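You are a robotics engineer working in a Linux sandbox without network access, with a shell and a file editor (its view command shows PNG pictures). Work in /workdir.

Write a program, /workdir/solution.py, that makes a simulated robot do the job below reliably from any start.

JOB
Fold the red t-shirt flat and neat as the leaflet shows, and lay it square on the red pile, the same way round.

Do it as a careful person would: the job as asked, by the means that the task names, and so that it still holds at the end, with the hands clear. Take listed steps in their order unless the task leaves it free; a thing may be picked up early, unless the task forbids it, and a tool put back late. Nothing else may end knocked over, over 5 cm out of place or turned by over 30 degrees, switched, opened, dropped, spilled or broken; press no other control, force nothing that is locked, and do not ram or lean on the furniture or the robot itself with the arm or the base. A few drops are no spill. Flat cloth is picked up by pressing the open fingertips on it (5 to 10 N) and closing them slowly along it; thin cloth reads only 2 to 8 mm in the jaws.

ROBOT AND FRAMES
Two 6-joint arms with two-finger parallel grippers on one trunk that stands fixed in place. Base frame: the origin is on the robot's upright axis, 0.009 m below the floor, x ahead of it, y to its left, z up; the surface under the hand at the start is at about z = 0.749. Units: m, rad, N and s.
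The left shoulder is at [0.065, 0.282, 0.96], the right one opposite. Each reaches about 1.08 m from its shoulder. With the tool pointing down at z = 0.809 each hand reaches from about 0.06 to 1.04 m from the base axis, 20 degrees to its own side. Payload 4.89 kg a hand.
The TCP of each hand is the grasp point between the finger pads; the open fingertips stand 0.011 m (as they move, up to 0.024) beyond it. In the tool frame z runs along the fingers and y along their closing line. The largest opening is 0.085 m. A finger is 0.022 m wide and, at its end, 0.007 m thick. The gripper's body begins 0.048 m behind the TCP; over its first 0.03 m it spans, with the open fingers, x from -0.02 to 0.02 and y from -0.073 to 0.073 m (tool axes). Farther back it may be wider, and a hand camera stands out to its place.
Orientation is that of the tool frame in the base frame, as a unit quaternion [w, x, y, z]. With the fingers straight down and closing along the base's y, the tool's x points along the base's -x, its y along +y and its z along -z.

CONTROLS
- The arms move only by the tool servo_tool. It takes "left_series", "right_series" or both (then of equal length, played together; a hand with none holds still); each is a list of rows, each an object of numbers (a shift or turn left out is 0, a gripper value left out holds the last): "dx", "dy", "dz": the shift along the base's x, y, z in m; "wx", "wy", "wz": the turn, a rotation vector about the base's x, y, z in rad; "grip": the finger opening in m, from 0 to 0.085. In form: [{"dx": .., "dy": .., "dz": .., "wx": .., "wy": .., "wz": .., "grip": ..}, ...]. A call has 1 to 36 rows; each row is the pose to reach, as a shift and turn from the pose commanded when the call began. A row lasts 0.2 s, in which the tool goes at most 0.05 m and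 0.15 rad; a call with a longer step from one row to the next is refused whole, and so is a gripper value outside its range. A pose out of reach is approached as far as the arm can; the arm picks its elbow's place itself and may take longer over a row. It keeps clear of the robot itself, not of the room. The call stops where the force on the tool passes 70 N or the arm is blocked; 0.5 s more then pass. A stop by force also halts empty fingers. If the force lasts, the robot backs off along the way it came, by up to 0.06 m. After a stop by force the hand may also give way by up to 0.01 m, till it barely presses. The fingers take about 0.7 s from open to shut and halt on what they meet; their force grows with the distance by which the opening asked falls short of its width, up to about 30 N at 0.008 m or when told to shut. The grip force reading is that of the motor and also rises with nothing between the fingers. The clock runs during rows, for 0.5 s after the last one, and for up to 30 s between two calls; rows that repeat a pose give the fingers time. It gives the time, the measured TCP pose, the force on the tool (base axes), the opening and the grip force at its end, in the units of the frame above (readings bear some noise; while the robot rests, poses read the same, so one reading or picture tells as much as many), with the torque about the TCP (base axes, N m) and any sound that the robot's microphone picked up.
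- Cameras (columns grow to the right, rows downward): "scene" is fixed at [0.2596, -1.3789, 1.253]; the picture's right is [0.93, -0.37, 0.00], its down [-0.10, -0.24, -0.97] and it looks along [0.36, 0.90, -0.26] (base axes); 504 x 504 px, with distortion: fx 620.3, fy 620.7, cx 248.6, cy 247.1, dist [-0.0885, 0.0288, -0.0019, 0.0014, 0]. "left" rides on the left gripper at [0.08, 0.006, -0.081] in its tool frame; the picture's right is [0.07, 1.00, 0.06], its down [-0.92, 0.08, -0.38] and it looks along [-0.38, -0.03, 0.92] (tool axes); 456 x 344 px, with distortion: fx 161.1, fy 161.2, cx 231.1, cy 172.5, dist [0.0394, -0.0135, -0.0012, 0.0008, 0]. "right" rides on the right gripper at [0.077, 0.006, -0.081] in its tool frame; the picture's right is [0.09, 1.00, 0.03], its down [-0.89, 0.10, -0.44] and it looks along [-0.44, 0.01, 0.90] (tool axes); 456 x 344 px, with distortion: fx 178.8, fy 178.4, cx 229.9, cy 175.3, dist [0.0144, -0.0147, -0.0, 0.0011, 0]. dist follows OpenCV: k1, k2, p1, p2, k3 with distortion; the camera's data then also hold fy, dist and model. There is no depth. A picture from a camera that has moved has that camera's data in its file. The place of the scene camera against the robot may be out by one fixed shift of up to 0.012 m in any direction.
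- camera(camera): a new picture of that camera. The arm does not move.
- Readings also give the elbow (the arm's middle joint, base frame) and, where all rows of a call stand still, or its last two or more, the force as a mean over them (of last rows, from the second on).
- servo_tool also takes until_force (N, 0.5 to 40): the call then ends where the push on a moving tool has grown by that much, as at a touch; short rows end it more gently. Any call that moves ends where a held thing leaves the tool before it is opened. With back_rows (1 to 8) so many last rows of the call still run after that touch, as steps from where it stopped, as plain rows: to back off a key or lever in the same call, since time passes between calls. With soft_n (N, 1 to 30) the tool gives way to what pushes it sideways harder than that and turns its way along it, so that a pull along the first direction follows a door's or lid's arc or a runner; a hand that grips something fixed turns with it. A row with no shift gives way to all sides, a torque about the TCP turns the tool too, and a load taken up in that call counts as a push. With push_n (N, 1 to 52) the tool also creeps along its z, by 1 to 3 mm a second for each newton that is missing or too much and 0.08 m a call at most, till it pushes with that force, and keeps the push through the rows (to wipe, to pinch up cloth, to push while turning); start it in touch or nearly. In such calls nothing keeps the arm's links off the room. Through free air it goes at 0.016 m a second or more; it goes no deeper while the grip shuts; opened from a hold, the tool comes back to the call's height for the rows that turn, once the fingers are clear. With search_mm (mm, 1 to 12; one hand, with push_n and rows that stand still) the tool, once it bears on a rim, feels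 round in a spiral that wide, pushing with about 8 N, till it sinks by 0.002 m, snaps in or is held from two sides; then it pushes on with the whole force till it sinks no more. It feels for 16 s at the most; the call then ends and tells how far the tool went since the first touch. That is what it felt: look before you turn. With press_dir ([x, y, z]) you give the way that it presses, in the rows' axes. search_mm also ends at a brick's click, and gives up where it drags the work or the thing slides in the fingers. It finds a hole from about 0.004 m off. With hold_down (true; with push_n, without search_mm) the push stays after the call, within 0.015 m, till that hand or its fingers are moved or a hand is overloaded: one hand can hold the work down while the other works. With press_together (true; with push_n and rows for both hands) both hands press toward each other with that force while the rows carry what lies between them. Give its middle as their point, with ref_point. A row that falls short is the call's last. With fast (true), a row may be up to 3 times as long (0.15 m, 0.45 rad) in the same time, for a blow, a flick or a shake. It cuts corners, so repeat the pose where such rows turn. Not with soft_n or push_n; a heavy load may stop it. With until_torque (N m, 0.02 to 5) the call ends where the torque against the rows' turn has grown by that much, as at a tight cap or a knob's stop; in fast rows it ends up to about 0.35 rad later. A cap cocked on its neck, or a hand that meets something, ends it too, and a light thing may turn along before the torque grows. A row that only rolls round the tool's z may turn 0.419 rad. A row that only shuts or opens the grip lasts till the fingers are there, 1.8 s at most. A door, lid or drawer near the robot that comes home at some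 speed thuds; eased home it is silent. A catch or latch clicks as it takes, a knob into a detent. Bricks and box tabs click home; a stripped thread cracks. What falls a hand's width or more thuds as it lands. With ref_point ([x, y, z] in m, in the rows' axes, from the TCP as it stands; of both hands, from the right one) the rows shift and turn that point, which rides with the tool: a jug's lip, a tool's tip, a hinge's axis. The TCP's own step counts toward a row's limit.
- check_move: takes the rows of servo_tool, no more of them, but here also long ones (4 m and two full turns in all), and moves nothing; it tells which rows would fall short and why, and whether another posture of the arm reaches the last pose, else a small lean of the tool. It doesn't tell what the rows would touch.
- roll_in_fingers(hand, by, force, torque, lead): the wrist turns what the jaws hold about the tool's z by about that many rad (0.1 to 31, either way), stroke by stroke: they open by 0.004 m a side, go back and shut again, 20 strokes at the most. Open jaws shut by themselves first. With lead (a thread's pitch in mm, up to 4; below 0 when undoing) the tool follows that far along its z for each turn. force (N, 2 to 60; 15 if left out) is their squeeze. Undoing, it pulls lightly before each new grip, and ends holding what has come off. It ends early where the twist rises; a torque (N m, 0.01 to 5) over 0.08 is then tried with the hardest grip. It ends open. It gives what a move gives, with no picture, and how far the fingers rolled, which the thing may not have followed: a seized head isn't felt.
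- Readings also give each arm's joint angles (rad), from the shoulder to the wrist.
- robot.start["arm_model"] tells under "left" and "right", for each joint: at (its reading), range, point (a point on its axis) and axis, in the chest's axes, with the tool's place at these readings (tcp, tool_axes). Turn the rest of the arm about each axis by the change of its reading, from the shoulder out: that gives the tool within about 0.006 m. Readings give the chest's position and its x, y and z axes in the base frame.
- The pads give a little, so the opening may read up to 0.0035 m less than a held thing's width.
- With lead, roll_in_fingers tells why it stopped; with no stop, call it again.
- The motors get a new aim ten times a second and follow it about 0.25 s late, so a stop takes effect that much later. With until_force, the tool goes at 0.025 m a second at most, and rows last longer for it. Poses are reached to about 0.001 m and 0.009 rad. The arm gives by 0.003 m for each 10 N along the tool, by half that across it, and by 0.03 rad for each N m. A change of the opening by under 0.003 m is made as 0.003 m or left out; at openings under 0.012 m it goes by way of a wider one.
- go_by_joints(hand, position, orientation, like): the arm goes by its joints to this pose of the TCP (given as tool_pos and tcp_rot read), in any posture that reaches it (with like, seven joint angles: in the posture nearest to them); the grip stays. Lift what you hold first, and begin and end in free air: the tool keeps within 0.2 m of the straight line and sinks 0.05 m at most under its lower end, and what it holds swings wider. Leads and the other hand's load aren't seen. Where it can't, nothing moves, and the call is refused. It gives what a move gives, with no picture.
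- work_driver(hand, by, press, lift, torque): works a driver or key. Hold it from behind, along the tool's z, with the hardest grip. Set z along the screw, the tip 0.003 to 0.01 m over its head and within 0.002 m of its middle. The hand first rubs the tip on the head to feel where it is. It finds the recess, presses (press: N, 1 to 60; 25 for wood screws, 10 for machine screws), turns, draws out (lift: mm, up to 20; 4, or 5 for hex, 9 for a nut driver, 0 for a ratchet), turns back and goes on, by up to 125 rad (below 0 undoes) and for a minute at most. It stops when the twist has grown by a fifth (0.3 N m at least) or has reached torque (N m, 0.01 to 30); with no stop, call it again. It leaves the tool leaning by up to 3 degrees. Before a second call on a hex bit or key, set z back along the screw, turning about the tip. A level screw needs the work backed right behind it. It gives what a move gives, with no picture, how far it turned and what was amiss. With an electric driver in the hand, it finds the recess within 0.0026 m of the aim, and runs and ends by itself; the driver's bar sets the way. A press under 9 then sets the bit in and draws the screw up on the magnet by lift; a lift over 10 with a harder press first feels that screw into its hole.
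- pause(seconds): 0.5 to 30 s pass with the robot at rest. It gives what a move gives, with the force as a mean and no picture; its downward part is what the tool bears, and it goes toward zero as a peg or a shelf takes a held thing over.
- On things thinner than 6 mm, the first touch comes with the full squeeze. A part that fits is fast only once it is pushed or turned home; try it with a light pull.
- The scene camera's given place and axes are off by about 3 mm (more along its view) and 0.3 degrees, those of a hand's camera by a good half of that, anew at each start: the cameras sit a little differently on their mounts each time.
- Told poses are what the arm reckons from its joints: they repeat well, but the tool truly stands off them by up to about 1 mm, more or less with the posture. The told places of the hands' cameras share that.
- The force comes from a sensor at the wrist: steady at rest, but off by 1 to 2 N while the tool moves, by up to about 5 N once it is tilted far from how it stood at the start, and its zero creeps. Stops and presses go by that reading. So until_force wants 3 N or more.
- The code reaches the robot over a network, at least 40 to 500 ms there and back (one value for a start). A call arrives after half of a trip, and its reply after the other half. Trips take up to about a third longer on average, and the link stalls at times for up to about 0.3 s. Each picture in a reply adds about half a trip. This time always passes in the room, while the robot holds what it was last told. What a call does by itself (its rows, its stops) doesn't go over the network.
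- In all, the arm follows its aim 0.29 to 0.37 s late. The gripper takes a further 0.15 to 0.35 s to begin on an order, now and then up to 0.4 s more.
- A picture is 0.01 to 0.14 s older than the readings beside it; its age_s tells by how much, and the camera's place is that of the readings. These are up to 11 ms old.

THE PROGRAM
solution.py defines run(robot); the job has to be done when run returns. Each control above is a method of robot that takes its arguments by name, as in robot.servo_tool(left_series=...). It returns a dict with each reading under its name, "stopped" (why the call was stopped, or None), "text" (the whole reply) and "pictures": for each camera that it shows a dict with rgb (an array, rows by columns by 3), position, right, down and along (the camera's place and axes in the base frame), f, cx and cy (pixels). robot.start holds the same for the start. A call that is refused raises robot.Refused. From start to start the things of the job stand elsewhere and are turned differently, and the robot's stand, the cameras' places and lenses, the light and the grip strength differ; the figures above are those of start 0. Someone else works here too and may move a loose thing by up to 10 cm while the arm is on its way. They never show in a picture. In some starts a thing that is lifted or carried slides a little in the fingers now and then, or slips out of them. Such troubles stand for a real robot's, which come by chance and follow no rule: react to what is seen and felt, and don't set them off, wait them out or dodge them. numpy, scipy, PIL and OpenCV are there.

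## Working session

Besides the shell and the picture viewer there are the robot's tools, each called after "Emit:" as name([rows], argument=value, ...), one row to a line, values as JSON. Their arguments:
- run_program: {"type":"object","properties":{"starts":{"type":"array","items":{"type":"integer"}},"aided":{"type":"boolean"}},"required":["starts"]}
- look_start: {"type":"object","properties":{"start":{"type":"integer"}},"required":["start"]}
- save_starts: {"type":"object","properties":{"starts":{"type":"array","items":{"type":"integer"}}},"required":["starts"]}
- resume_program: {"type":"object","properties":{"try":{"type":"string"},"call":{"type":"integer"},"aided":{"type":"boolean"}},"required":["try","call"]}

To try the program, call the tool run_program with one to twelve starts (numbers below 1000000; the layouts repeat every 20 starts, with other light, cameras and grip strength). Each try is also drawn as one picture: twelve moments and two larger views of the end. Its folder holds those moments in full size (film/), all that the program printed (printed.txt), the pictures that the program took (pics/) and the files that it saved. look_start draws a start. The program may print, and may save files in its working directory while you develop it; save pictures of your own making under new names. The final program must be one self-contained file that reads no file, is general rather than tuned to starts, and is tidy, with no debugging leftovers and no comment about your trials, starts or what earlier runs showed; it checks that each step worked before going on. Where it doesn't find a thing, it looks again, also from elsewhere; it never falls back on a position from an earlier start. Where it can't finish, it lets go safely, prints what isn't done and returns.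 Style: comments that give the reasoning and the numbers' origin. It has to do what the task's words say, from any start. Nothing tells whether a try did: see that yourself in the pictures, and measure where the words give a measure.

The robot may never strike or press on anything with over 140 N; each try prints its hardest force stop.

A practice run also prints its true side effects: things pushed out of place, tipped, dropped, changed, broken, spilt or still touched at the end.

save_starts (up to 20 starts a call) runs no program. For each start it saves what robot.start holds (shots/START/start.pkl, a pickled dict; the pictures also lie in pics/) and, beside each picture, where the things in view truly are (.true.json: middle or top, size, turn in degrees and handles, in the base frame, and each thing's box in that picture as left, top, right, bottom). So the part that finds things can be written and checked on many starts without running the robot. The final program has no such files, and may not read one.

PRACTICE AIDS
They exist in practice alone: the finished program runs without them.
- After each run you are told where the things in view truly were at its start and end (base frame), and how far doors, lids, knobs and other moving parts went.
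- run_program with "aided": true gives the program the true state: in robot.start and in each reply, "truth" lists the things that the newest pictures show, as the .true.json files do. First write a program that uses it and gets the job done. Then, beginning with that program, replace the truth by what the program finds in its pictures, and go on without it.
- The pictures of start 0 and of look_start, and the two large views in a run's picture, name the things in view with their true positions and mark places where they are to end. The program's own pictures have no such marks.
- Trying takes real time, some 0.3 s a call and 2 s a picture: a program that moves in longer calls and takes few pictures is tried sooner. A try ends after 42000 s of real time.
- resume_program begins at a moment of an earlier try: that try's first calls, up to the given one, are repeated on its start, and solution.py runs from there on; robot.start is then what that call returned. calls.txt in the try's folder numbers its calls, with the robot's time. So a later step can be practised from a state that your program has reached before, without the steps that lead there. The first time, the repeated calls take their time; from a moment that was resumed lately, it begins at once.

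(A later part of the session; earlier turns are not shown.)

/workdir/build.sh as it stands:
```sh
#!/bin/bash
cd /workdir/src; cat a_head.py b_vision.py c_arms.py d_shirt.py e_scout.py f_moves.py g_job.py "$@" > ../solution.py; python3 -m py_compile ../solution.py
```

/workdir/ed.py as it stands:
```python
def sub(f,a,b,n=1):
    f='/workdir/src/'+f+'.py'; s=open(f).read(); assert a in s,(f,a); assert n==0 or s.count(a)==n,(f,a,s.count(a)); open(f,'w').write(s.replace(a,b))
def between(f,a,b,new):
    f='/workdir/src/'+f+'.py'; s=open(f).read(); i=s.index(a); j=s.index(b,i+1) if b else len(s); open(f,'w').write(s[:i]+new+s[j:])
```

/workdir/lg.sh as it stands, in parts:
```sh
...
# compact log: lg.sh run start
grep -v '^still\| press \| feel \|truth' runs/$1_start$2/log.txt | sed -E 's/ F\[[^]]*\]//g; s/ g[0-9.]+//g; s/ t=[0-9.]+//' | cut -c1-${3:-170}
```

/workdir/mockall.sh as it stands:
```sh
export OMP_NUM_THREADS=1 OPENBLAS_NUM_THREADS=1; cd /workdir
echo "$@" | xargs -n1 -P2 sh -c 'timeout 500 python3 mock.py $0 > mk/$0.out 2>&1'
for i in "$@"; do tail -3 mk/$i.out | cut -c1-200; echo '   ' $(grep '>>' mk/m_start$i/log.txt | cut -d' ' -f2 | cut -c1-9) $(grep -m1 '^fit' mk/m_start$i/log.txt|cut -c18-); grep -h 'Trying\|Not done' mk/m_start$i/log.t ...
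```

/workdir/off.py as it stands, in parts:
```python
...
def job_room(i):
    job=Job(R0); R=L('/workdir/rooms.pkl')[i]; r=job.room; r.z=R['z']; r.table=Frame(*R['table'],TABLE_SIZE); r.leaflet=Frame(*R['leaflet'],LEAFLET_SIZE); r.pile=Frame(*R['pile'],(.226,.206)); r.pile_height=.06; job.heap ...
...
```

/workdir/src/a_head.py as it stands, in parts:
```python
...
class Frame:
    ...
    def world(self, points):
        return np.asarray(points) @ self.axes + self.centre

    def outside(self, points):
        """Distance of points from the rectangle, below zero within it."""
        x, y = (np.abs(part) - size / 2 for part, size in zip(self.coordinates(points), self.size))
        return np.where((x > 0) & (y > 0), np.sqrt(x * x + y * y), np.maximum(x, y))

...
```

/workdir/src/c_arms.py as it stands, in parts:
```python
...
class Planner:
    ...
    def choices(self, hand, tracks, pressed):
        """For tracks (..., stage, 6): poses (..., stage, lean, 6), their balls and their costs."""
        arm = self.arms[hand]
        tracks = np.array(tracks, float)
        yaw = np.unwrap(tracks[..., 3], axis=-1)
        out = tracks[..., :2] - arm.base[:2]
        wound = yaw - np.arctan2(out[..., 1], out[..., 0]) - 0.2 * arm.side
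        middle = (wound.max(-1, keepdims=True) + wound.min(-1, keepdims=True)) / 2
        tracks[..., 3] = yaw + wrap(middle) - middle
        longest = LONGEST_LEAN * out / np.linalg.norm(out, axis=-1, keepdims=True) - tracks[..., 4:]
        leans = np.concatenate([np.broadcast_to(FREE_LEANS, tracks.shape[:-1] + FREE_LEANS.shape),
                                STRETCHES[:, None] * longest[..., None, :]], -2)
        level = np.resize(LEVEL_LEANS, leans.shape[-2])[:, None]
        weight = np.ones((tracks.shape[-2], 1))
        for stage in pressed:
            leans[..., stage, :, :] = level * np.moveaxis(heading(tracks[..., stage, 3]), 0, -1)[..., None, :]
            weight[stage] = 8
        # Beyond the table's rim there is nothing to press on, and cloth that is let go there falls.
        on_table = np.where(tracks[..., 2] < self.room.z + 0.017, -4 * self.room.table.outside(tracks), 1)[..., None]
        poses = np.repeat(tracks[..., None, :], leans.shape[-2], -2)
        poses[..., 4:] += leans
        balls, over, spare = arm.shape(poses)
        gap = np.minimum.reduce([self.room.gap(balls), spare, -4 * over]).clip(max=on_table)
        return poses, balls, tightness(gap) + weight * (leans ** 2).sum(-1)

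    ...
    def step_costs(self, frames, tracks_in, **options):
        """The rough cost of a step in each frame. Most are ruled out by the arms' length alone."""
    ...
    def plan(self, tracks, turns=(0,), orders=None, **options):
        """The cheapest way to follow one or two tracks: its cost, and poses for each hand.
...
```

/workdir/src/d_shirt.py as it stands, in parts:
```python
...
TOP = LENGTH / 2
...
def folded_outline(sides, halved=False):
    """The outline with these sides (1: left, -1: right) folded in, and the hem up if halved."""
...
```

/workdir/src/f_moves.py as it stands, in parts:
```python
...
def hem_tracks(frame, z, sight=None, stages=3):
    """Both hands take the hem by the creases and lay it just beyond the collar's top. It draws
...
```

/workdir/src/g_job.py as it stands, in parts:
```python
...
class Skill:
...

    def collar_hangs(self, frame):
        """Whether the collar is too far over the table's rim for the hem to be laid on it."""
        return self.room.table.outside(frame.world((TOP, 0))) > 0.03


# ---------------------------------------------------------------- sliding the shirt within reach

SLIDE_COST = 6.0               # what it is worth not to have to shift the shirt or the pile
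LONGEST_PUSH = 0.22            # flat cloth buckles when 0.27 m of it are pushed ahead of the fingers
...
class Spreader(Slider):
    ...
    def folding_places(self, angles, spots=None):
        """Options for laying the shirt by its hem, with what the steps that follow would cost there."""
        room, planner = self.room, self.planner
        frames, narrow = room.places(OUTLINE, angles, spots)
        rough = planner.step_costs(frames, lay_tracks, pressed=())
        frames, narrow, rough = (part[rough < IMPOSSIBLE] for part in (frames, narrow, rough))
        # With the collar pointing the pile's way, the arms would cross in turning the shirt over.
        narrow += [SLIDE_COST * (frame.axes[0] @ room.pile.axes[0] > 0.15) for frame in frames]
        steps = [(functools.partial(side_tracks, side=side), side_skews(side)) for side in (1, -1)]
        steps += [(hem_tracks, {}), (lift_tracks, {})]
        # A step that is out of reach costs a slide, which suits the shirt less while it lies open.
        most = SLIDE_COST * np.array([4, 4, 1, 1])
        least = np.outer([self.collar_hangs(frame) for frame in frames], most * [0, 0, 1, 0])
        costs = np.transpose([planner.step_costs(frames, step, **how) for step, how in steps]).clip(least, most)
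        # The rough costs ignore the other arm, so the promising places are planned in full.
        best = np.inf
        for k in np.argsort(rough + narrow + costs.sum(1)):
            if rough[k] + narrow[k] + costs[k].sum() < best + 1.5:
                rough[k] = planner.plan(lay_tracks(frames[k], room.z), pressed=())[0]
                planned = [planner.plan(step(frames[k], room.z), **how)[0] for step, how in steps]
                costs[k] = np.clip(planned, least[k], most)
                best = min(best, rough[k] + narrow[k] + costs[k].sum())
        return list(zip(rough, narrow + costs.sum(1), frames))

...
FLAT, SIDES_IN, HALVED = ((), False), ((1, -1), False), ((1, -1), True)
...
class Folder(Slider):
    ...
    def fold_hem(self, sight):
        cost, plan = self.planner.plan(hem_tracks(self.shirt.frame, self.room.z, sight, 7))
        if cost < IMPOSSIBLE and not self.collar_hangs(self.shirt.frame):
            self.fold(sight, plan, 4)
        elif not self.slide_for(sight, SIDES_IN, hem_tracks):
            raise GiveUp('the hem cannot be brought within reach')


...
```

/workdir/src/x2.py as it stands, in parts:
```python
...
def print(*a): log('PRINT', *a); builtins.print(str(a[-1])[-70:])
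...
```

```bash
cd /workdir && cat > t17.py <<'EOF'
from off import *
import time,off
j=job_room(247); f=j.folder; room=j.room; pl=f.planner; o=folded_outline(*SIDES_IN)
how=dict(turns=(0,.35,-.35,.7,-.7),turning=skewed)
for ang in range(0,360,12):
    places,costs=room.places(o,[np.radians(234.6+ang)])
    sc=pl.step_costs(places,hem_tracks,**how)
    ks=np.argsort(sc+costs)[:4]
    if len(ks) and sc[ks[0]]<100: print(round(234.6+ang)%360,[(places[k].centre.round(2).tolist(),int(sc[k]),int(costs[k]),int(pl.plan(hem_tracks(places[k],room.z),**how)[0]),bool(f.collar_hangs(places[k]))) for k in ks if sc[k]<100])
EOF
python3 t17.py | cut -c1-330
```

```text
91 [([0.91, 0.1], 10, 5, 110, False), ([0.89, 0.08], 10, 5, 113, False), ([0.89, 0.12], 7, 8, 107, False), ([0.87, 0.1], 8, 8, 111, False)]
103 [([0.85, 0.07], 9, 11, 114, True), ([0.86, 0.14], 5, 20, 106, True), ([0.85, 0.11], 5, 20, 107, True), ([0.88, 0.16], 6, 20, 10, True)]
115 [([0.81, 0.07], 8, 23, 112, True)]
127 [([0.84, 0.11], 10, 24, 115, True)]
163 [([0.73, -0.03], 8, 24, 10, True)]
175 [([0.77, -0.02], 9, 12, 11, True), ([0.79, -0.0], 13, 12, 15, True), ([0.73, -0.03], 5, 21, 6, True), ([0.75, -0.0], 6, 21, 7, True)]
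187 [([0.75, -0.01], 6, 17, 7, True)]
```

```bash
cd /workdir && cat > e.py <<'EOF'
from ed import *
sub('c_arms',"tracks[..., 2] < self.room.z + 0.017,","tracks[..., 2] < self.room.z + 0.035,")
between('g_job','\n    def collar_hangs(self, frame):','\n\n# ---------------------------------------------------------------- sliding','')
sub('g_job','''        least = np.outer([self.collar_hangs(frame) for frame in frames], most * [0, 0, 1, 0])
''','')
sub('g_job','.clip(least, most)','.clip(max=most)')
sub('g_job','np.clip(planned, least[k], most)','np.minimum(planned, most)')
sub('g_job',' and not self.collar_hangs(self.shirt.frame):',':')
EOF
cat > t17.py <<'EOF'
from off import *
for i in map(int,sys.argv[1:]):
  j=job_room(i); f=j.folder; room=j.room; pl=f.planner; o=folded_outline(*SIDES_IN); out=[]
  for ang in range(0,360,12):
    places,costs=room.places(o,[np.radians(ang)])
    sc=pl.step_costs(places,hem_tracks)
    ks=[k for k in np.argsort(sc+costs)[:5] if sc[k]<100]
    c=[(pl.plan(hem_tracks(places[k],room.z))[0]+costs[k], room.table.outside(places[k].world((TOP,0)))>.03) for k in ks]
    if c and min(c)[0]<100: out.append(f'{ang}:{min(c)[0]:.0f}'+'!'*int(min(c)[1]))
  print(i,*out)
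EOF
python3 t17.py 207 227 638 415 615 19 7; python3 e.py;  python3 t17.py 207 227 638 415 615 19 7
```

```text
207 12:7 24:6 36:5 48:3 60:4 72:6 84:13 96:26! 180:28! 192:17! 204:16 228:20 240:14
227 0:8 12:7 24:6 36:6 48:4 60:5 72:7 84:12 96:16 180:24! 192:16! 204:16 240:13 288:14
638 12:9 24:10 36:14 48:9 60:11 72:12 84:16 96:17 108:32! 348:13
415 12:12 24:14 120:35! 180:20!
615 12:12 24:14 120:37! 180:20!
19 72:9 84:7 96:13
7 12:5 24:4 36:3 48:2 60:3 72:6 84:13 96:26! 180:28! 192:13 204:9 216:6 228:5 240:6 252:8 264:7
207 12:7 24:6 36:5 48:3 60:4 72:6 228:20 240:14
227 0:8 12:7 24:6 36:6 48:4 60:5 72:7 240:13 288:14
638 12:9 24:10 36:14 48:9 60:11 72:12 348:13
415 12:12 24:14
615 12:12 24:14
19 72:9 84:7
7 12:5 24:4 36:3 48:2 60:3 72:6 204:10 216:6 228:5 240:6 252:8 264:7
```

```bash
cd /workdir && ./build.sh dev.py x2.py && grep -n "collar_hangs" solution.py; sed -n '/^class Skill/,/^SLIDE_COST/p' src/g_job.py; time ./mockall.sh 207 415 615 638 19 7 227 2
```

```text
class Skill:
    """A part of the job. All parts share the robot and what is known of the room and the shirt."""

    def __init__(self, fingers, shirt):
        self.fingers, self.shirt, self.scout = fingers, shirt, fingers.scout
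        self.hands, self.room, self.planner = fingers.hands, fingers.room, fingers.scout.planner


# ---------------------------------------------------------------- sliding the shirt within reach

SLIDE_COST = 6.0               # what it is worth not to have to shift the shirt or the pile
room 207 sim 380 awake 152 cpu 100 on pile [-0.12  -0.105] [0.128 0.102]
    shake_out lay_by_he fold_side fold_side bring_wit fold_side fold_hem bring_wit fold_hem put_on_pi bring_wit put_on_pi bring_wit push_home push_home push_home 0.006 [ 0.799 -0.191] 250.4
room 415 sim 286 awake 126 cpu 48 on pile [-0.118 -0.103] [0.127 0.103]
    shake_out fetch bring_wit shake_out lay_by_he fold_side fold_side fold_hem bring_wit fold_hem put_on_pi 0.008 [0.727 0.034] 129.2
room 615 sim 308 awake 139 cpu 39 on pile [-0.119 -0.102] [0.127 0.104]
    shake_out fetch bring_wit shake_out lay_by_he fold_side fold_side fold_hem bring_wit fold_hem put_on_pi 0.005 [0.751 0.052] 123.7
  !! pressed left 0.004 let_go lay_by_hem step
room 638 sim 313 awake 143 cpu 39 on pile [-0.121 -0.102] [0.125 0.102]
    shake_out fetch bring_wit shake_out lay_by_he fold_side fold_side fold_hem bring_wit fold_hem put_on_pi 0.005 [ 0.754 -0.015] 123.1
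room 19 sim 354 awake 156 cpu 73 on pile [-0.121 -0.104] [0.128 0.101]
    shake_out fetch bring_wit shake_out lay_by_he fold_side fold_side fold_hem bring_wit fold_hem put_on_pi bring_wit push_home push_home push_home 0.006 [ 0.826 -0.042] 174.6
room 7 sim 330 awake 122 cpu 90 on pile [-0.119 -0.101] [0.126 0.102]
    shake_out lay_by_he fold_side fold_side fold_hem bring_wit fold_hem put_on_pi bring_wit put_on_pi push_home push_home 0.008 [ 0.739 -0.263] 245.4
room 227 sim 306 awake 126 cpu 100 on pile [-0.119 -0.104] [0.128 0.102]
    shake_out lay_by_he fold_side fold_side fold_hem bring_wit fold_hem put_on_pi bring_wit put_on_pi 0.007 [ 0.797 -0.117] 245.7
room 2 sim 244 awake 87 cpu 109 on pile [-0.119 -0.102] [0.129 0.104]
    shake_out lay_by_he fold_side fold_side fold_hem put_on_pi push_home push_home push_home 0.007 [0.543 0.006] 209.0
real	5m28.299s
user	9m37.732s
sys	0m11.319s
```

Emit:
run_program(starts=[227,307,627,207,18,638,415,615,219,507,640,642])

```text
start 227: the program ran to its end; ended at 941 s after 354 calls; force stops 0; side effects: none; picture: runs/049_start227/film.png
truly, at the start (base frame, m): red t-shirt middle [0.911, -0.066, 0.773], its own corners (two of the hem, then the upper outer ends) [[0.878, 0.007, 0.745], [0.882, -0.076, 0.747], [0.837, -0.111, 0.744], [0.945, 0.033, 0.744]], the middle of its top edge [0.955, -0.159, 0.752], 18% lying open; folded red t-shirt middle [0.587, -0.429, 0.795], turned -113.0 degrees; folded red t-shirt middle [0.591, -0.435, 0.774], turned -112.0 degrees; folded red t-shirt middle [0.6, -0.43, 0.753], turned -115.0 degrees; shirt leaflet middle [0.816, -0.642, 0.876], turned -128.0 degrees
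truly, at the end (base frame, m): red t-shirt middle [0.977, -0.126, 0.751], its own corners (two of the hem, then the upper outer ends) [[0.786, -0.306, 0.745], [0.738, 0.008, 0.748], [1.022, 0.138, 0.752], [1.061, -0.353, 0.756]], the middle of its top edge [0.984, -0.139, 0.75], 69% lying open; folded red t-shirt middle [0.587, -0.429, 0.795], turned -113.0 degrees; folded red t-shirt middle [0.591, -0.435, 0.774], turned -112.0 degrees; folded red t-shirt middle [0.6, -0.43, 0.753], turned -115.0 degrees
a hand fell short by 0.015 m
the shirt is no longer where it was seen
a hand fell short by 0.065 m
a hand fell short by 0.055 m
Not done: folding the shirt and laying it on the pile (time).

start 307: the program ran to its end; ended at 989 s after 318 calls; force stops 0; side effects: none; picture: runs/049_start307/film.png
truly, at the start (base frame, m): red t-shirt middle [0.911, -0.066, 0.774], its own corners (two of the hem, then the upper outer ends) [[0.878, 0.007, 0.746], [0.882, -0.076, 0.749], [0.837, -0.111, 0.745], [0.945, 0.033, 0.745]], the middle of its top edge [0.955, -0.159, 0.754], 18% lying open; folded red t-shirt middle [0.587, -0.429, 0.796], turned -113.0 degrees; folded red t-shirt middle [0.591, -0.435, 0.775], turned -112.0 degrees; folded red t-shirt middle [0.6, -0.43, 0.755], turned -115.0 degrees; shirt leaflet middle [0.816, -0.642, 0.877], turned -128.0 degrees
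truly, at the end (base frame, m): red t-shirt middle [0.78, -0.096, 0.751], its own corners (two of the hem, then the upper outer ends) [[0.742, 0.128, 0.771], [1.013, 0.007, 0.759], [0.918, -0.277, 0.745], [0.581, -0.067, 0.747]], the middle of its top edge [0.66, -0.277, 0.746], 80% lying open; folded red t-shirt middle [0.587, -0.429, 0.796], turned -113.0 degrees; folded red t-shirt middle [0.591, -0.435, 0.775], turned -112.0 degrees; folded red t-shirt middle [0.6, -0.43, 0.755], turned -115.0 degrees
a hand has missed some layers of the crease
a hand has missed some layers of the crease
a hand has missed some layers of the crease
a hand has missed some layers of the crease
a hand has missed some layers of the crease
Not done: folding the shirt and laying it on the pile (time).

start 627: the program ran to its end; ended at 883 s after 248 calls; force stops 0; side effects: none; picture: runs/049_start627/film.png
truly, at the start (base frame, m): red t-shirt middle [0.911, -0.066, 0.777], its own corners (two of the hem, then the upper outer ends) [[0.878, 0.007, 0.748], [0.882, -0.076, 0.751], [0.837, -0.111, 0.748], [0.945, 0.033, 0.748]], the middle of its top edge [0.955, -0.159, 0.756], 18% lying open; folded red t-shirt middle [0.587, -0.429, 0.799], turned -113.0 degrees; folded red t-shirt middle [0.591, -0.435, 0.778], turned -112.0 degrees; folded red t-shirt middle [0.6, -0.43, 0.757], turned -115.0 degrees
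truly, at the end (base frame, m): red t-shirt middle [0.928, -0.084, 0.755], its own corners (two of the hem, then the upper outer ends) [[0.907, 0.22, 0.748], [0.774, 0.023, 0.748], [0.905, -0.333, 0.756], [0.84, -0.108, 0.748]], the middle of its top edge [1.07, -0.248, 0.767], 55% lying open; folded red t-shirt middle [0.587, -0.429, 0.799], turned -113.0 degrees; folded red t-shirt middle [0.591, -0.435, 0.778], turned -112.0 degrees; folded red t-shirt middle [0.6, -0.43, 0.757], turned -115.0 degrees
a hand fell short by 0.053 m
Not done: folding the shirt and laying it on the pile (time).

start 207: the program ran to its end; ended at 875 s after 270 calls; force stops 0; side effects: none; picture: runs/049_start207/film.png
truly, at the start (base frame, m): red t-shirt middle [0.917, -0.137, 0.779], its own corners (two of the hem, then the upper outer ends) [[0.884, -0.063, 0.75], [0.888, -0.146, 0.753], [0.843, -0.181, 0.75], [0.952, -0.037, 0.75]], the middle of its top edge [0.961, -0.229, 0.758], 18% lying open; folded red t-shirt middle [0.594, -0.5, 0.801], turned -113.0 degrees; folded red t-shirt middle [0.597, -0.505, 0.78], turned -112.0 degrees; folded red t-shirt middle [0.606, -0.501, 0.759], turned -115.0 degrees
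truly, at the end (base frame, m): red t-shirt middle [0.789, -0.081, 0.757], its own corners (two of the hem, then the upper outer ends) [[0.695, -0.31, 0.754], [0.629, -0.244, 0.772], [0.897, 0.0, 0.761], [0.828, 0.019, 0.768]], the middle of its top edge [0.952, 0.06, 0.751], 50% lying open; folded red t-shirt middle [0.594, -0.5, 0.801], turned -113.0 degrees; folded red t-shirt middle [0.597, -0.505, 0.78], turned -112.0 degrees; folded red t-shirt middle [0.606, -0.501, 0.759], turned -115.0 degrees
Not done: folding the shirt and laying it on the pile (time).

start 18: the program ran to its end; ended at 452 s after 162 calls; force stops 0; side effects: none; picture: runs/049_start18/film.png
truly, at the start (base frame, m): red t-shirt middle [0.912, -0.069, 0.778], its own corners (two of the hem, then the upper outer ends) [[0.878, 0.004, 0.75], [0.883, -0.079, 0.753], [0.839, -0.115, 0.75], [0.945, 0.031, 0.75]], the middle of its top edge [0.957, -0.161, 0.758], 18% lying open; folded red t-shirt middle [0.48, -0.313, 0.8], turned -141.0 degrees; folded red t-shirt middle [0.475, -0.32, 0.779], turned -140.0 degrees; folded red t-shirt middle [0.482, -0.322, 0.759], turned -143.0 degrees; shirt leaflet middle [0.745, -0.518, 0.881], turned -137.0 degrees
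truly, at the end (base frame, m): red t-shirt middle [0.477, -0.309, 0.828], its own corners (two of the hem, then the upper outer ends) [[0.596, -0.345, 0.815], [0.492, -0.434, 0.815], [0.504, -0.341, 0.844], [0.504, -0.348, 0.827]], the middle of its top edge [0.548, -0.406, 0.812], 27% lying open; folded red t-shirt middle [0.48, -0.313, 0.8], turned -141.0 degrees; folded red t-shirt middle [0.475, -0.32, 0.779], turned -140.0 degrees; folded red t-shirt middle [0.482, -0.322, 0.759], turned -143.0 degrees; shirt leaflet middle [0.745, -0.518, 0.881], turned -137.0 degrees
On the pile: the print is 13 mm off, the cloth juts out by 6 mm.
The shirt lies folded on the pile.

start 638: the program ran to its end; ended at 734 s after 261 calls; force stops 0; side effects: none; picture: runs/049_start638/film.png
truly, at the start (base frame, m): red t-shirt middle [0.912, -0.069, 0.777], its own corners (two of the hem, then the upper outer ends) [[0.878, 0.004, 0.749], [0.883, -0.079, 0.751], [0.839, -0.115, 0.748], [0.945, 0.031, 0.748]], the middle of its top edge [0.957, -0.161, 0.756], 18% lying open; folded red t-shirt middle [0.48, -0.313, 0.799], turned -141.0 degrees; folded red t-shirt middle [0.475, -0.32, 0.778], turned -140.0 degrees; folded red t-shirt middle [0.482, -0.322, 0.757], turned -143.0 degrees; shirt leaflet middle [0.745, -0.518, 0.88], turned -137.0 degrees
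truly, at the end (base frame, m): red t-shirt middle [0.805, 0.044, 0.754], its own corners (two of the hem, then the upper outer ends) [[1.039, 0.018, 0.749], [0.84, 0.03, 0.749], [0.819, 0.258, 0.687], [0.726, -0.176, 0.754]], the middle of its top edge [0.623, 0.078, 0.748], 51% lying open; folded red t-shirt middle [0.48, -0.313, 0.799], turned -141.0 degrees; folded red t-shirt middle [0.475, -0.32, 0.778], turned -140.0 degrees; folded red t-shirt middle [0.482, -0.322, 0.757], turned -143.0 degrees; shirt leaflet middle [0.745, -0.518, 0.88], turned -137.0 degrees
e held thing left the tool; the commanded pose is now the measured one
Not done: folding the shirt and laying it on the pile (time).

start 415: the program ran to its end; ended at 870 s after 299 calls; force stops 0; side effects: none; picture: runs/049_start415/film.png
truly, at the start (base frame, m): red t-shirt middle [0.924, 0.008, 0.778], its own corners (two of the hem, then the upper outer ends) [[0.878, 0.074, 0.75], [0.897, -0.006, 0.753], [0.86, -0.049, 0.749], [0.939, 0.112, 0.749]], the middle of its top edge [0.984, -0.075, 0.758], 18% lying open; folded red t-shirt middle [0.505, -0.241, 0.8], turned -156.0 degrees; folded red t-shirt middle [0.498, -0.248, 0.779], turned -155.0 degrees; folded red t-shirt middle [0.507, -0.249, 0.759], turned -157.0 degrees; shirt leaflet middle [0.793, -0.383, 0.881], turned -140.0 degrees
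truly, at the end (base frame, m): red t-shirt middle [0.829, 0.017, 0.755], its own corners (two of the hem, then the upper outer ends) [[0.81, 0.29, 0.761], [0.57, 0.077, 0.751], [0.695, -0.218, 0.756], [1.095, 0.111, 0.75]], the middle of its top edge [0.835, 0.017, 0.754], 68% lying open; folded red t-shirt middle [0.505, -0.241, 0.8], turned -156.0 degrees; folded red t-shirt middle [0.498, -0.248, 0.779], turned -155.0 degrees; folded red t-shirt middle [0.507, -0.249, 0.759], turned -157.0 degrees
the shirt is no longer where it was seen
e held thing left the tool; the commanded pose is now the measured one
Not done: folding the shirt and laying it on the pile (time).

start 615: the program ran to its end; ended at 659 s after 229 calls; force stops 0; side effects: none; picture: runs/049_start615/film.png
truly, at the start (base frame, m): red t-shirt middle [0.924, 0.008, 0.776], its own corners (two of the hem, then the upper outer ends) [[0.878, 0.074, 0.748], [0.897, -0.006, 0.75], [0.86, -0.049, 0.747], [0.939, 0.112, 0.747]], the middle of its top edge [0.984, -0.075, 0.756], 18% lying open; folded red t-shirt middle [0.505, -0.241, 0.798], turned -156.0 degrees; folded red t-shirt middle [0.498, -0.248, 0.777], turned -155.0 degrees; folded red t-shirt middle [0.507, -0.249, 0.757], turned -157.0 degrees; shirt leaflet middle [0.793, -0.382, 0.879], turned -140.0 degrees
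truly, at the end (base frame, m): red t-shirt middle [0.882, 0.018, 0.768], its own corners (two of the hem, then the upper outer ends) [[0.746, -0.006, 0.748], [0.751, -0.007, 0.759], [0.908, -0.049, 0.77], [0.878, -0.065, 0.778]], the middle of its top edge [0.864, -0.102, 0.756], 25% lying open; folded red t-shirt middle [0.505, -0.241, 0.798], turned -156.0 degrees; folded red t-shirt middle [0.498, -0.248, 0.777], turned -155.0 degrees; folded red t-shirt middle [0.507, -0.249, 0.757], turned -157.0 degrees
On the pile: the print is 27 mm off, the cloth juts out by 21 mm.
Not done: folding the shirt and laying it on the pile (time).

start 219: the program ran to its end; ended at 1050 s after 379 calls; force stops 0; side effects: none; picture: runs/049_start219/film.png
truly, at the start (base frame, m): red t-shirt middle [0.982, 0.033, 0.78], its own corners (two of the hem, then the upper outer ends) [[0.923, 0.088, 0.751], [0.959, 0.013, 0.754], [0.932, -0.037, 0.751], [0.975, 0.138, 0.751]], the middle of its top edge [1.058, -0.035, 0.759], 18% lying open
truly, at the end (base frame, m): red t-shirt middle [0.983, 0.076, 0.757], its own corners (two of the hem, then the upper outer ends) [[0.956, 0.178, 0.768], [1.133, 0.216, 0.761], [0.76, 0.194, 0.751], [1.067, -0.186, 0.759]], the middle of its top edge [0.842, -0.074, 0.752], 63% lying open
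an edge of the shirt is not where it should be
an edge of the shirt is not where it should be
an edge of the shirt is not where it should be
an edge of the shirt is not where it should be
an edge of the shirt is not where it should be
an edge of the shirt is not where it should be
an edge of the shirt is not where it should be
an edge of the shirt is not where it should be
an edge of the shirt is not where it should be
an edge of the shirt is not where it should be
Not done: folding the shirt and laying it on the pile (time).

start 507: the program ran to its end; ended at 885 s after 270 calls; force stops 0; side effects: none; picture: runs/049_start507/film.png
truly, at the start (base frame, m): red t-shirt middle [0.853, -0.213, 0.769], its own corners (two of the hem, then the upper outer ends) [[0.82, -0.14, 0.741], [0.824, -0.222, 0.743], [0.779, -0.258, 0.74], [0.887, -0.114, 0.74]], the middle of its top edge [0.896, -0.306, 0.748], 18% lying open; folded red t-shirt middle [0.529, -0.576, 0.791], turned -113.0 degrees; folded red t-shirt middle [0.533, -0.582, 0.77], turned -112.0 degrees; folded red t-shirt middle [0.542, -0.577, 0.749], turned -115.0 degrees
truly, at the end (base frame, m): red t-shirt middle [0.97, -0.052, 0.749], its own corners (two of the hem, then the upper outer ends) [[1.015, -0.288, 0.741], [0.914, -0.257, 0.743], [0.782, 0.047, 0.741], [0.924, 0.0, 0.76]], the middle of its top edge [1.042, 0.143, 0.743], 55% lying open; folded red t-shirt middle [0.541, -0.586, 0.791], turned -119.0 degrees; folded red t-shirt middle [0.546, -0.591, 0.77], turned -118.0 degrees; folded red t-shirt middle [0.56, -0.578, 0.749], turned -118.0 degrees
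On the pile: the print is 31 mm off, the cloth juts out by 21 mm.
Not done: folding the shirt and laying it on the pile (time).

start 640: the program ran to its end; ended at 409 s after 160 calls; force stops 0; side effects: none; picture: runs/049_start640/film.png
truly, at the start (base frame, m): red t-shirt middle [0.692, 0.063, 0.77], its own corners (two of the hem, then the upper outer ends) [[0.622, 0.102, 0.742], [0.674, 0.038, 0.744], [0.66, -0.017, 0.741], [0.66, 0.163, 0.741]], the middle of its top edge [0.782, 0.015, 0.749], 18% lying open; folded red t-shirt middle [0.683, -0.454, 0.792], turned -109.0 degrees; folded red t-shirt middle [0.683, -0.46, 0.771], turned -108.0 degrees; folded red t-shirt middle [0.69, -0.453, 0.75], turned -111.0 degrees
truly, at the end (base frame, m): red t-shirt middle [0.673, -0.46, 0.815], its own corners (two of the hem, then the upper outer ends) [[0.785, -0.426, 0.803], [0.759, -0.577, 0.808], [0.728, -0.456, 0.806], [0.676, -0.48, 0.811]], the middle of its top edge [0.781, -0.505, 0.813], 28% lying open; folded red t-shirt middle [0.679, -0.457, 0.792], turned -115.0 degrees; folded red t-shirt middle [0.678, -0.46, 0.771], turned -114.0 degrees
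On the pile: the print is 13 mm off, the cloth juts out by 13 mm.
The shirt lies folded on the pile.

start 642: the program ran to its end; ended at 353 s after 144 calls; force stops 0; side effects: none; picture: runs/049_start642/film.png
truly, at the start (base frame, m): red t-shirt middle [0.557, 0.053, 0.769], its own corners (two of the hem, then the upper outer ends) [[0.477, 0.062, 0.741], [0.55, 0.023, 0.743], [0.557, -0.034, 0.74], [0.489, 0.133, 0.74]], the middle of its top edge [0.658, 0.042, 0.749], 18% lying open; shirt leaflet middle [0.795, -0.409, 0.872], turned -91.0 degrees; folded red t-shirt middle [0.499, -0.547, 0.791], turned -99.0 degrees; folded red t-shirt middle [0.501, -0.56, 0.77], turned -98.0 degrees; folded red t-shirt middle [0.507, -0.556, 0.749], turned -100.0 degrees
truly, at the end (base frame, m): red t-shirt middle [0.495, -0.55, 0.816], its own corners (two of the hem, then the upper outer ends) [[0.626, -0.487, 0.809], [0.594, -0.615, 0.812], [0.546, -0.523, 0.817], [0.531, -0.571, 0.816]], the middle of its top edge [0.614, -0.579, 0.802], 28% lying open; folded red t-shirt middle [0.5, -0.547, 0.791], turned -99.0 degrees; folded red t-shirt middle [0.502, -0.56, 0.77], turned -98.0 degrees; folded red t-shirt middle [0.506, -0.556, 0.749], turned -100.0 degrees
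On the pile: the print is 13 mm off, the cloth juts out by 6 mm.
The shirt lies folded on the pile.
```

```bash
cd /workdir && cat lg.sh sights.py && for s in 227 307 627 207 18 638 415 615 219 507 640 642; do echo "== $s: $(grep -E '^>>|PRINT' runs/049_start$s/log.txt | sed -E 's/^>> ([a-z_]*).*/\1/; s/^PRINT.*/!/' | grep -v bring_ | tr '\n' ' ')"; done
```

```text
#!/bin/bash
# compact log: lg.sh run start
grep -v '^still\| press \| feel \|truth' runs/$1_start$2/log.txt | sed -E 's/ F\[[^]]*\]//g; s/ g[0-9.]+//g; s/ t=[0-9.]+//' | cut -c1-${3:-170}
"""sights.py cols half res 'glob of .sight' : top views (x up, y left)"""
import sys,glob,pickle,os,tools,numpy as np,cv2
n,half,res=int(sys.argv[1]),float(sys.argv[2]),float(sys.argv[3]); ims=[]
for g in sys.argv[4:]:
  for f in sorted(glob.glob(g)):
    z,rim,pr,t=pickle.load(open(f,'rb'))[:4]; k=int(os.path.basename(f)[:3]); c=(rim.max(0)+rim.min(0))/2
    ps=[pickle.load(open(q,'rb')) for q in sorted(glob.glob(os.path.dirname(f)+'/*.pkl')) if k-3<=int(os.path.basename(q)[:3])<=k]
    A=dict(x0=c[0]-half,x1=c[0]+half,y0=c[1]-half,y1=c[1]+half,res=res)
    def hid(p): return 1-tools.ortho(p,z+.005,rgb=1-p['hidden'],**A)
    ps.sort(key=lambda p:hid(p).mean()); im=tools.ortho(ps[0],z+.005,**A)
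    if len(ps)>1: h=hid(ps[0])>0; im[h]=tools.ortho(ps[1],z+.005,**A)[h]
    px=lambda q:np.stack([(A['y1']-np.array(q)[...,1])/res,(A['x1']-np.array(q)[...,0])/res],-1).round().astype(int)
    for q in px(rim[::4]): cv2.circle(im,tuple(q),0,(0,255,0))
    if t:
        for j,q in enumerate(t['own_corners']+[t['neck']]): cv2.circle(im,tuple(px(q)),2,(0,0,255),-1); cv2.putText(im,'0123n'[j],tuple(px(q)+3),0,.4,(255,255,255))
    cv2.putText(im,f.split('start')[-1].replace('pk/','')[:-6]+(f" top {1000*(t['top_z']-z):.0f}" if t else ''),(3,14),0,.5,(255,255,0),1); ims.append(im)
tools.save('v/a.png',tools.grid(ims,n))
== 227: shake_out lay_by_hem shake_out fetch lay_by_hem fold_side fold_side fold_hem fold_hem put_on_pile put_on_pile ! put_down trail shake_out ! put_down shake_out shake_out lay_by_hem ! put_down lay_by_hem ! put_down shake_out shake_out fetch shake_out ! put_down 
== 307: shake_out lay_by_hem fold_side fold_side fold_hem fold_hem put_on_pile put_on_pile ! put_down put_on_pile ! put_down put_on_pile ! put_down put_on_pile ! put_down put_on_pile ! put_down shake_out shake_out shake_out fetch shake_out lay_by_hem lay_by_hem ! put_down 
== 627: shake_out lay_by_hem fold_side lay_by_hem lay_by_hem shake_out lay_by_hem lay_by_hem shake_out fetch shake_out shake_out fetch shake_out lay_by_hem ! put_down trail shake_out ! put_down 
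== 207: shake_out lay_by_hem shake_out fetch lay_by_hem shake_out shake_out lay_by_hem lay_by_hem lay_by_hem fetch lay_by_hem shake_out fetch shake_out lay_by_hem fold_side fold_side fold_hem ! put_down 
== 18: shake_out shake_out fetch lay_by_hem fold_side fold_side fold_hem fold_hem put_on_pile ! ! 
== 638: shake_out shake_out fetch ! put_down trail shake_out lay_by_hem lay_by_hem shake_out fetch shake_out fetch shake_out shake_out fetch shake_out fetch shake_out shake_out fetch shake_out shake_out fetch hang_from_one_hand trail lay_by_hem ! put_down 
== 415: shake_out shake_out lay_by_hem shake_out fetch shake_out shake_out fetch shake_out lay_by_hem fold_side fold_side fold_side fold_hem shake_out fetch shake_out shake_out shake_out ! put_down shake_out fetch ! put_down shake_out ! put_down 
== 615: shake_out lay_by_hem shake_out fetch lay_by_hem fold_side fold_side fold_hem fold_hem fold_hem fold_hem put_on_pile ! take_off_pile trail shake_out fetch ! put_down 
== 219: shake_out lay_by_hem lay_by_hem fold_side fold_side ! put_down fold_side ! put_down fold_side ! put_down fold_side ! put_down fold_side ! put_down shake_out fetch fold_side fold_side shake_out fetch shake_out shake_out fetch lay_by_hem lay_by_hem fold_side fold_side fold_side fold_hem fold_side ! put_down fold_side ! put_down fold_side ! put_down fold_side ! put_down fold_side ! put_down shake_out shake_out ! put_down 
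== 507: shake_out shake_out lay_by_hem fetch lay_by_hem fold_side fold_side fold_side fold_hem fold_hem put_on_pile put_on_pile ! take_off_pile trail shake_out fetch shake_out shake_out ! put_down push_home push_home push_home 
== 640: shake_out lay_by_hem fold_side fold_side fold_hem put_on_pile ! ! push_home push_home push_home 
== 642: shake_out lay_by_hem fold_side fold_side fold_hem fold_hem put_on_pile ! ! 
```

```bash
cd /workdir && python3 sights.py 8 0.42 0.0035 'runs/049_start227/pk/*.sight' 'runs/049_start307/pk/*.sight' && ./lg.sh 049 227 150 | head -120
```

```text
pile 20 [ 0.585 -0.432] -24.0 [0.225 0.209] 0.0618 []
sight 26 [ 0.914 -0.061] 0.0286
>> shake_out cpu=7
#32 [497 +3.4] pinch l:[0.937 0.034 0.772] w0.0041 r:[0.857 -0.121 0.774] w0.0041 
#33 [725 +3.8] lift l:[0.518 0.06 1.284] w0.0041 r:[0.549 -0.268 1.284] w0.0041 
#34 [896 +3.3] shake_out l:[0.515 0.116 1.286] w0.0041 r:[0.553 -0.323 1.287] w0.0041 row 14 (left hand): the force on the tool changed by as much as 
#35 [1190 +5.7] shake_out l:[1.023 0.154 0.779] w0.0041 r:[1.058 -0.268 0.779] w0.0041 
#36 [1260 +2.1] let_go l:[0.999 0.164 0.897] w0.03 r:[1.035 -0.272 0.897] w0.03 
sight 42 [ 1.01  -0.079] 0.0652
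>> lay_by_hem cpu=14
#48 [1537 +2.7] pinch l:[0.89 -0.082 0.771] w0.0032 r:[1.045 -0.26 0.77] w0.0032 
#49 [1866 +7.9] lift l:[0.509 0.032 1.181] w0.0032 r:[0.758 0.14 1.18] w0.0032 
#50 [1969 +2.7] lift l:[0.437 0.053 1.286] w0.0032 r:[0.653 0.249 1.282] w0.0032 
#51 [2177 +5.6] lay_by_hem l:[0.802 -0.304 0.776] w0.0032 r:[1.016 -0.112 0.781] w0.0032 
#52 [2260 +4.8] let_go l:[0.779 -0.281 0.887] w0.0305 r:[0.999 -0.125 0.9] w0.0305 
pile 64 [ 0.584 -0.432] -24.0 [0.225 0.208] 0.0618 []
sight 64 [ 0.781 -0.109] 0.0735
fit [0.486 0.367] 0.138 [ 0.701 -0.05 ] 121.0
fit [0.486 0.367] 0.132 [ 0.754 -0.04 ] 132.0
fit [0.486 0.207] 0.187 [ 0.71 -0.06] 120.0
>> shake_out cpu=67
>> fetch cpu=68
>> bring_within_reach cpu=68
#71 [2509 +3.3] pinch l:[0.612 -0.042 0.769] w0.0027 r:[0.993 -0.106 0.772] w0.0032 
#72 [2658 +3.8] lift l:[0.523 0.04 1.285] w0.0027 r:[0.555 -0.33 1.284] w0.0032 
#73 [2748 +2.6] shake_out l:[0.518 0.078 1.285] w0.0027 r:[0.558 -0.37 1.286] w0.0035 row 10 (right hand): the force on the tool changed by as much as
#74 [2917 +5.6] shake_out l:[1.026 0.117 0.781] w0.0027 r:[1.061 -0.312 0.779] w0.0032 
#75 [2947 +2.5] let_go l:[1.003 0.127 0.898] w0.0297 r:[1.035 -0.311 0.896] w0.0305 
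sight 87 [ 0.912 -0.121] 0.1437
>> lay_by_hem cpu=75
#93 [3038 +3.0] pinch l:[0.713 -0.014 0.769] w0.0032 r:[0.74 -0.279 0.769] w0.0032 
#94 [3077 +3.2] lift l:[0.528 -0.317 1.279] w0.0027 r:[0.795 -0.456 1.285] w0.0027 
#95 [3134 +4.5] lay_by_hem l:[0.759 0.15 0.781] w0.0027 r:[1.006 0.01 0.775] w0.0027 
#96 [3161 +2.3] let_go l:[0.767 0.167 0.902] w0.03 r:[0.975 -0.002 0.885] w0.03 
pile 106 [ 0.585 -0.432] -24.2 [0.224 0.208] 0.0618 []
sight 106 [ 0.805 -0.119] 0.1551
fit [0.486 0.527] 0.023 [ 0.797 -0.125] 245.3
fit [0.486 0.367] 0.06 [ 0.864 -0.156] 246.0
fit [0.486 0.367] 0.063 [ 0.741 -0.1  ] 246.2
>> fold_side cpu=92
#112 [3247 +2.8] pinch l:[0.763 0.129 0.769] w0.0027 r:[0.589 -0.128 0.77] w0.0027 
#113 [3298 +3.8] fold l:[0.842 0.085 0.782] w0.0027 r:[0.757 -0.209 0.78] w0.0027 
#114 [3323 +3.2] let_go l:[0.829 0.081 0.905] w0.0297 r:[0.78 -0.222 0.895] w0.03 
pile 124 [ 0.585 -0.432] -24.3 [0.224 0.209] 0.0618 []
sight 124 [ 0.836 -0.127] 0.1272
fit [0.486 0.527] 0.082 [ 0.801 -0.115] 247.5
fit [0.486 0.367] 0.029 [ 0.868 -0.144] 245.6
fit [0.486 0.367] 0.025 [ 0.8   -0.114] 245.8
>> fold_side cpu=94
#130 [3407 +2.8] pinch l:[0.998 0.037 0.769] w0.0024 r:[0.903 -0.31 0.77] w0.0043 
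#131 [3505 +5.6] fold l:[0.928 0.056 0.777] w0.0027 r:[0.751 -0.247 0.778] w0.0043 
#132 [3536 +2.5] let_go l:[0.904 0.066 0.894] w0.0297 r:[0.728 -0.237 0.896] w0.0305 
pile 142 [ 0.585 -0.432] -24.4 [0.224 0.208] 0.0618 []
sight 142 [ 0.799 -0.113] 0.0897
fit [0.486 0.367] 0.082 [ 0.796 -0.114] 245.5
fit [0.486 0.367] 0.088 [ 0.8   -0.115] 245.6
fit [0.486 0.207] 0.023 [ 0.798 -0.115] 245.4
>> fold_hem cpu=95
>> bring_within_reach cpu=95
#149 [3771 +8.0] slide l:[0.658 -0.019 0.761] w0.0864 r:[0.856 -0.02 0.759] w0.0853 
#150 [3930 +6.1] slide l:[0.662 -0.053 0.761] w0.0861 r:[0.838 0.034 0.759] w0.0853 
slide [ 0.798 -0.115] 245.0 [ 0.781 -0.016] 401.0
pile 163 [ 0.584 -0.432] -24.4 [0.224 0.209] 0.0618 []
sight 163 [ 0.781 -0.011] 0.0852
fit [0.486 0.367] 0.097 [0.753 0.024] 381.2
fit [0.486 0.367] 0.101 [ 0.774 -0.01 ] 394.5
fit [0.486 0.207] 0.028 [ 0.776 -0.011] 394.5
>> fold_hem cpu=103
#170 [4125 +2.7] pinch l:[0.572 -0.1 0.769] w0.0019 r:[0.629 -0.185 0.77] w0.0032 
#171 [4322 +6.7] fold l:[0.934 0.157 0.793] w0.0019 r:[0.981 0.06 0.788] w0.0027 
#172 [4362 +2.3] let_go l:[0.926 0.172 0.914] w0.03 r:[0.953 0.047 0.901] w0.03 
sight 184 [0.879 0.058] 0.0438
fit [0.236 0.207] 0.022 [ 0.784 -0.016] 397.8
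>> put_on_pile cpu=104
pile 190 [ 0.585 -0.432] -24.4 [0.223 0.208] 0.0618 []
>> bring_within_reach cpu=105
#198 [4859 +1.6] slide l:[0.836 0.051 0.764] w0.0856 
slide [ 0.784 -0.016] 398.0 [ 0.777 -0.059] 422.0
sight 204 [0.836 0.047] 0.0444
fit [0.236 0.207] 0.022 [ 0.777 -0.058] 420.6
>> put_on_pile cpu=181
pile 210 [ 0.584 -0.432] -24.0 [0.225 0.208] 0.0618 []
>> bring_within_reach cpu=182
toe 9.5 [[33, 45, 62, 52, 40, 40, 40, 40, 40, 48, 58], [-9, -17, -35, -16, -5, 18, 28, 30, 26, 23, 23]]
#215 [5237 +2.8] pinch l:[0.854 -0.061 0.777] w0.0076 r:[0.711 0.011 0.775] w0.0067 
#217 [5628 +8.2] put_on_pile l:[0.929 0.094 1.057] w0.0067 r:[0.783 0.149 1.041] w0.0065 
PRINT Trying again: a hand fell short by 0.015 m
>> put_down cpu=198
#221 [5729 +2.2] let_go r:[0.745 0.161 1.063] w0.0305 
>> trail cpu=198
#223 [6152 +4.4] trail l:[0.936 0.18 0.784] w0.0065 
#224 [6229 +2.7] let_go l:[0.931 0.194 0.904] w0.0305 
pile 234 [ 0.585 -0.432] -24.6 [0.224 0.209] 0.0618 []
sight 234 [0.813 0.086] 0.0461
>> shake_out cpu=200
PRINT Trying again: the shirt is no longer where it was seen
>> put_down cpu=205
sight 246 [0.813 0.087] 0.0461
>> shake_out cpu=206
#251 [6579 +2.8] pinch l:[0.939 0.168 0.777] w0.0067 r:[0.689 -0.017 0.77] w0.0035 
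#252 [6704 +3.0] lift l:[0.517 0.06 1.284] w0.0059 r:[0.548 -0.268 1.285] w0.0035 
#253 [6795 +2.6] shake_out l:[0.516 0.094 1.285] w0.0059 r:[0.551 -0.302 1.286] w0.0035 row 10 (right hand): the force on the tool changed by as much 
#254 [7008 +5.1] shake_out l:[1.024 0.134 0.78] w0.0051 r:[1.057 -0.247 0.78] w0.0035 
#255 [7125 +2.8] let_go l:[1.001 0.142 0.896] w0.03 r:[1.034 -0.252 0.897] w0.0305 
sight 261 [0.936 0.003] 0.0842
>> shake_out cpu=211
#268 [7325 +2.7] pinch l:[0.789 -0.054 0.769] w0.0032 r:[1.057 -0.222 0.772] w0.0035 
#269 [7493 +4.5] lift l:[0.52 0.062 1.284] w0.0032 r:[0.549 -0.267 1.285] w0.0035 
#270 [7563 +2.3] shake_out l:[0.517 0.089 1.285] w0.0032 r:[0.551 -0.295 1.286] w0.0032 row 8 (right hand): the force on the tool changed by as much a
#271 [7723 +4.9] shake_out l:[1.026 0.128 0.779] w0.0032 r:[1.057 -0.241 0.78] w0.0032 
#272 [7787 +2.1] let_go l:[1.002 0.137 0.897] w0.0305 r:[1.034 -0.246 0.898] w0.03 
sight 278 [ 0.879 -0.069] 0.1645
>> lay_by_hem cpu=217
PRINT Trying again: a hand fell short by 0.065 m
>> put_down cpu=235
sight 291 [ 0.879 -0.069] 0.1644
>> lay_by_hem cpu=235
PRINT Trying again: a hand fell short by 0.055 m
>> put_down cpu=253
sight 304 [ 0.879 -0.069] 0.1644
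```

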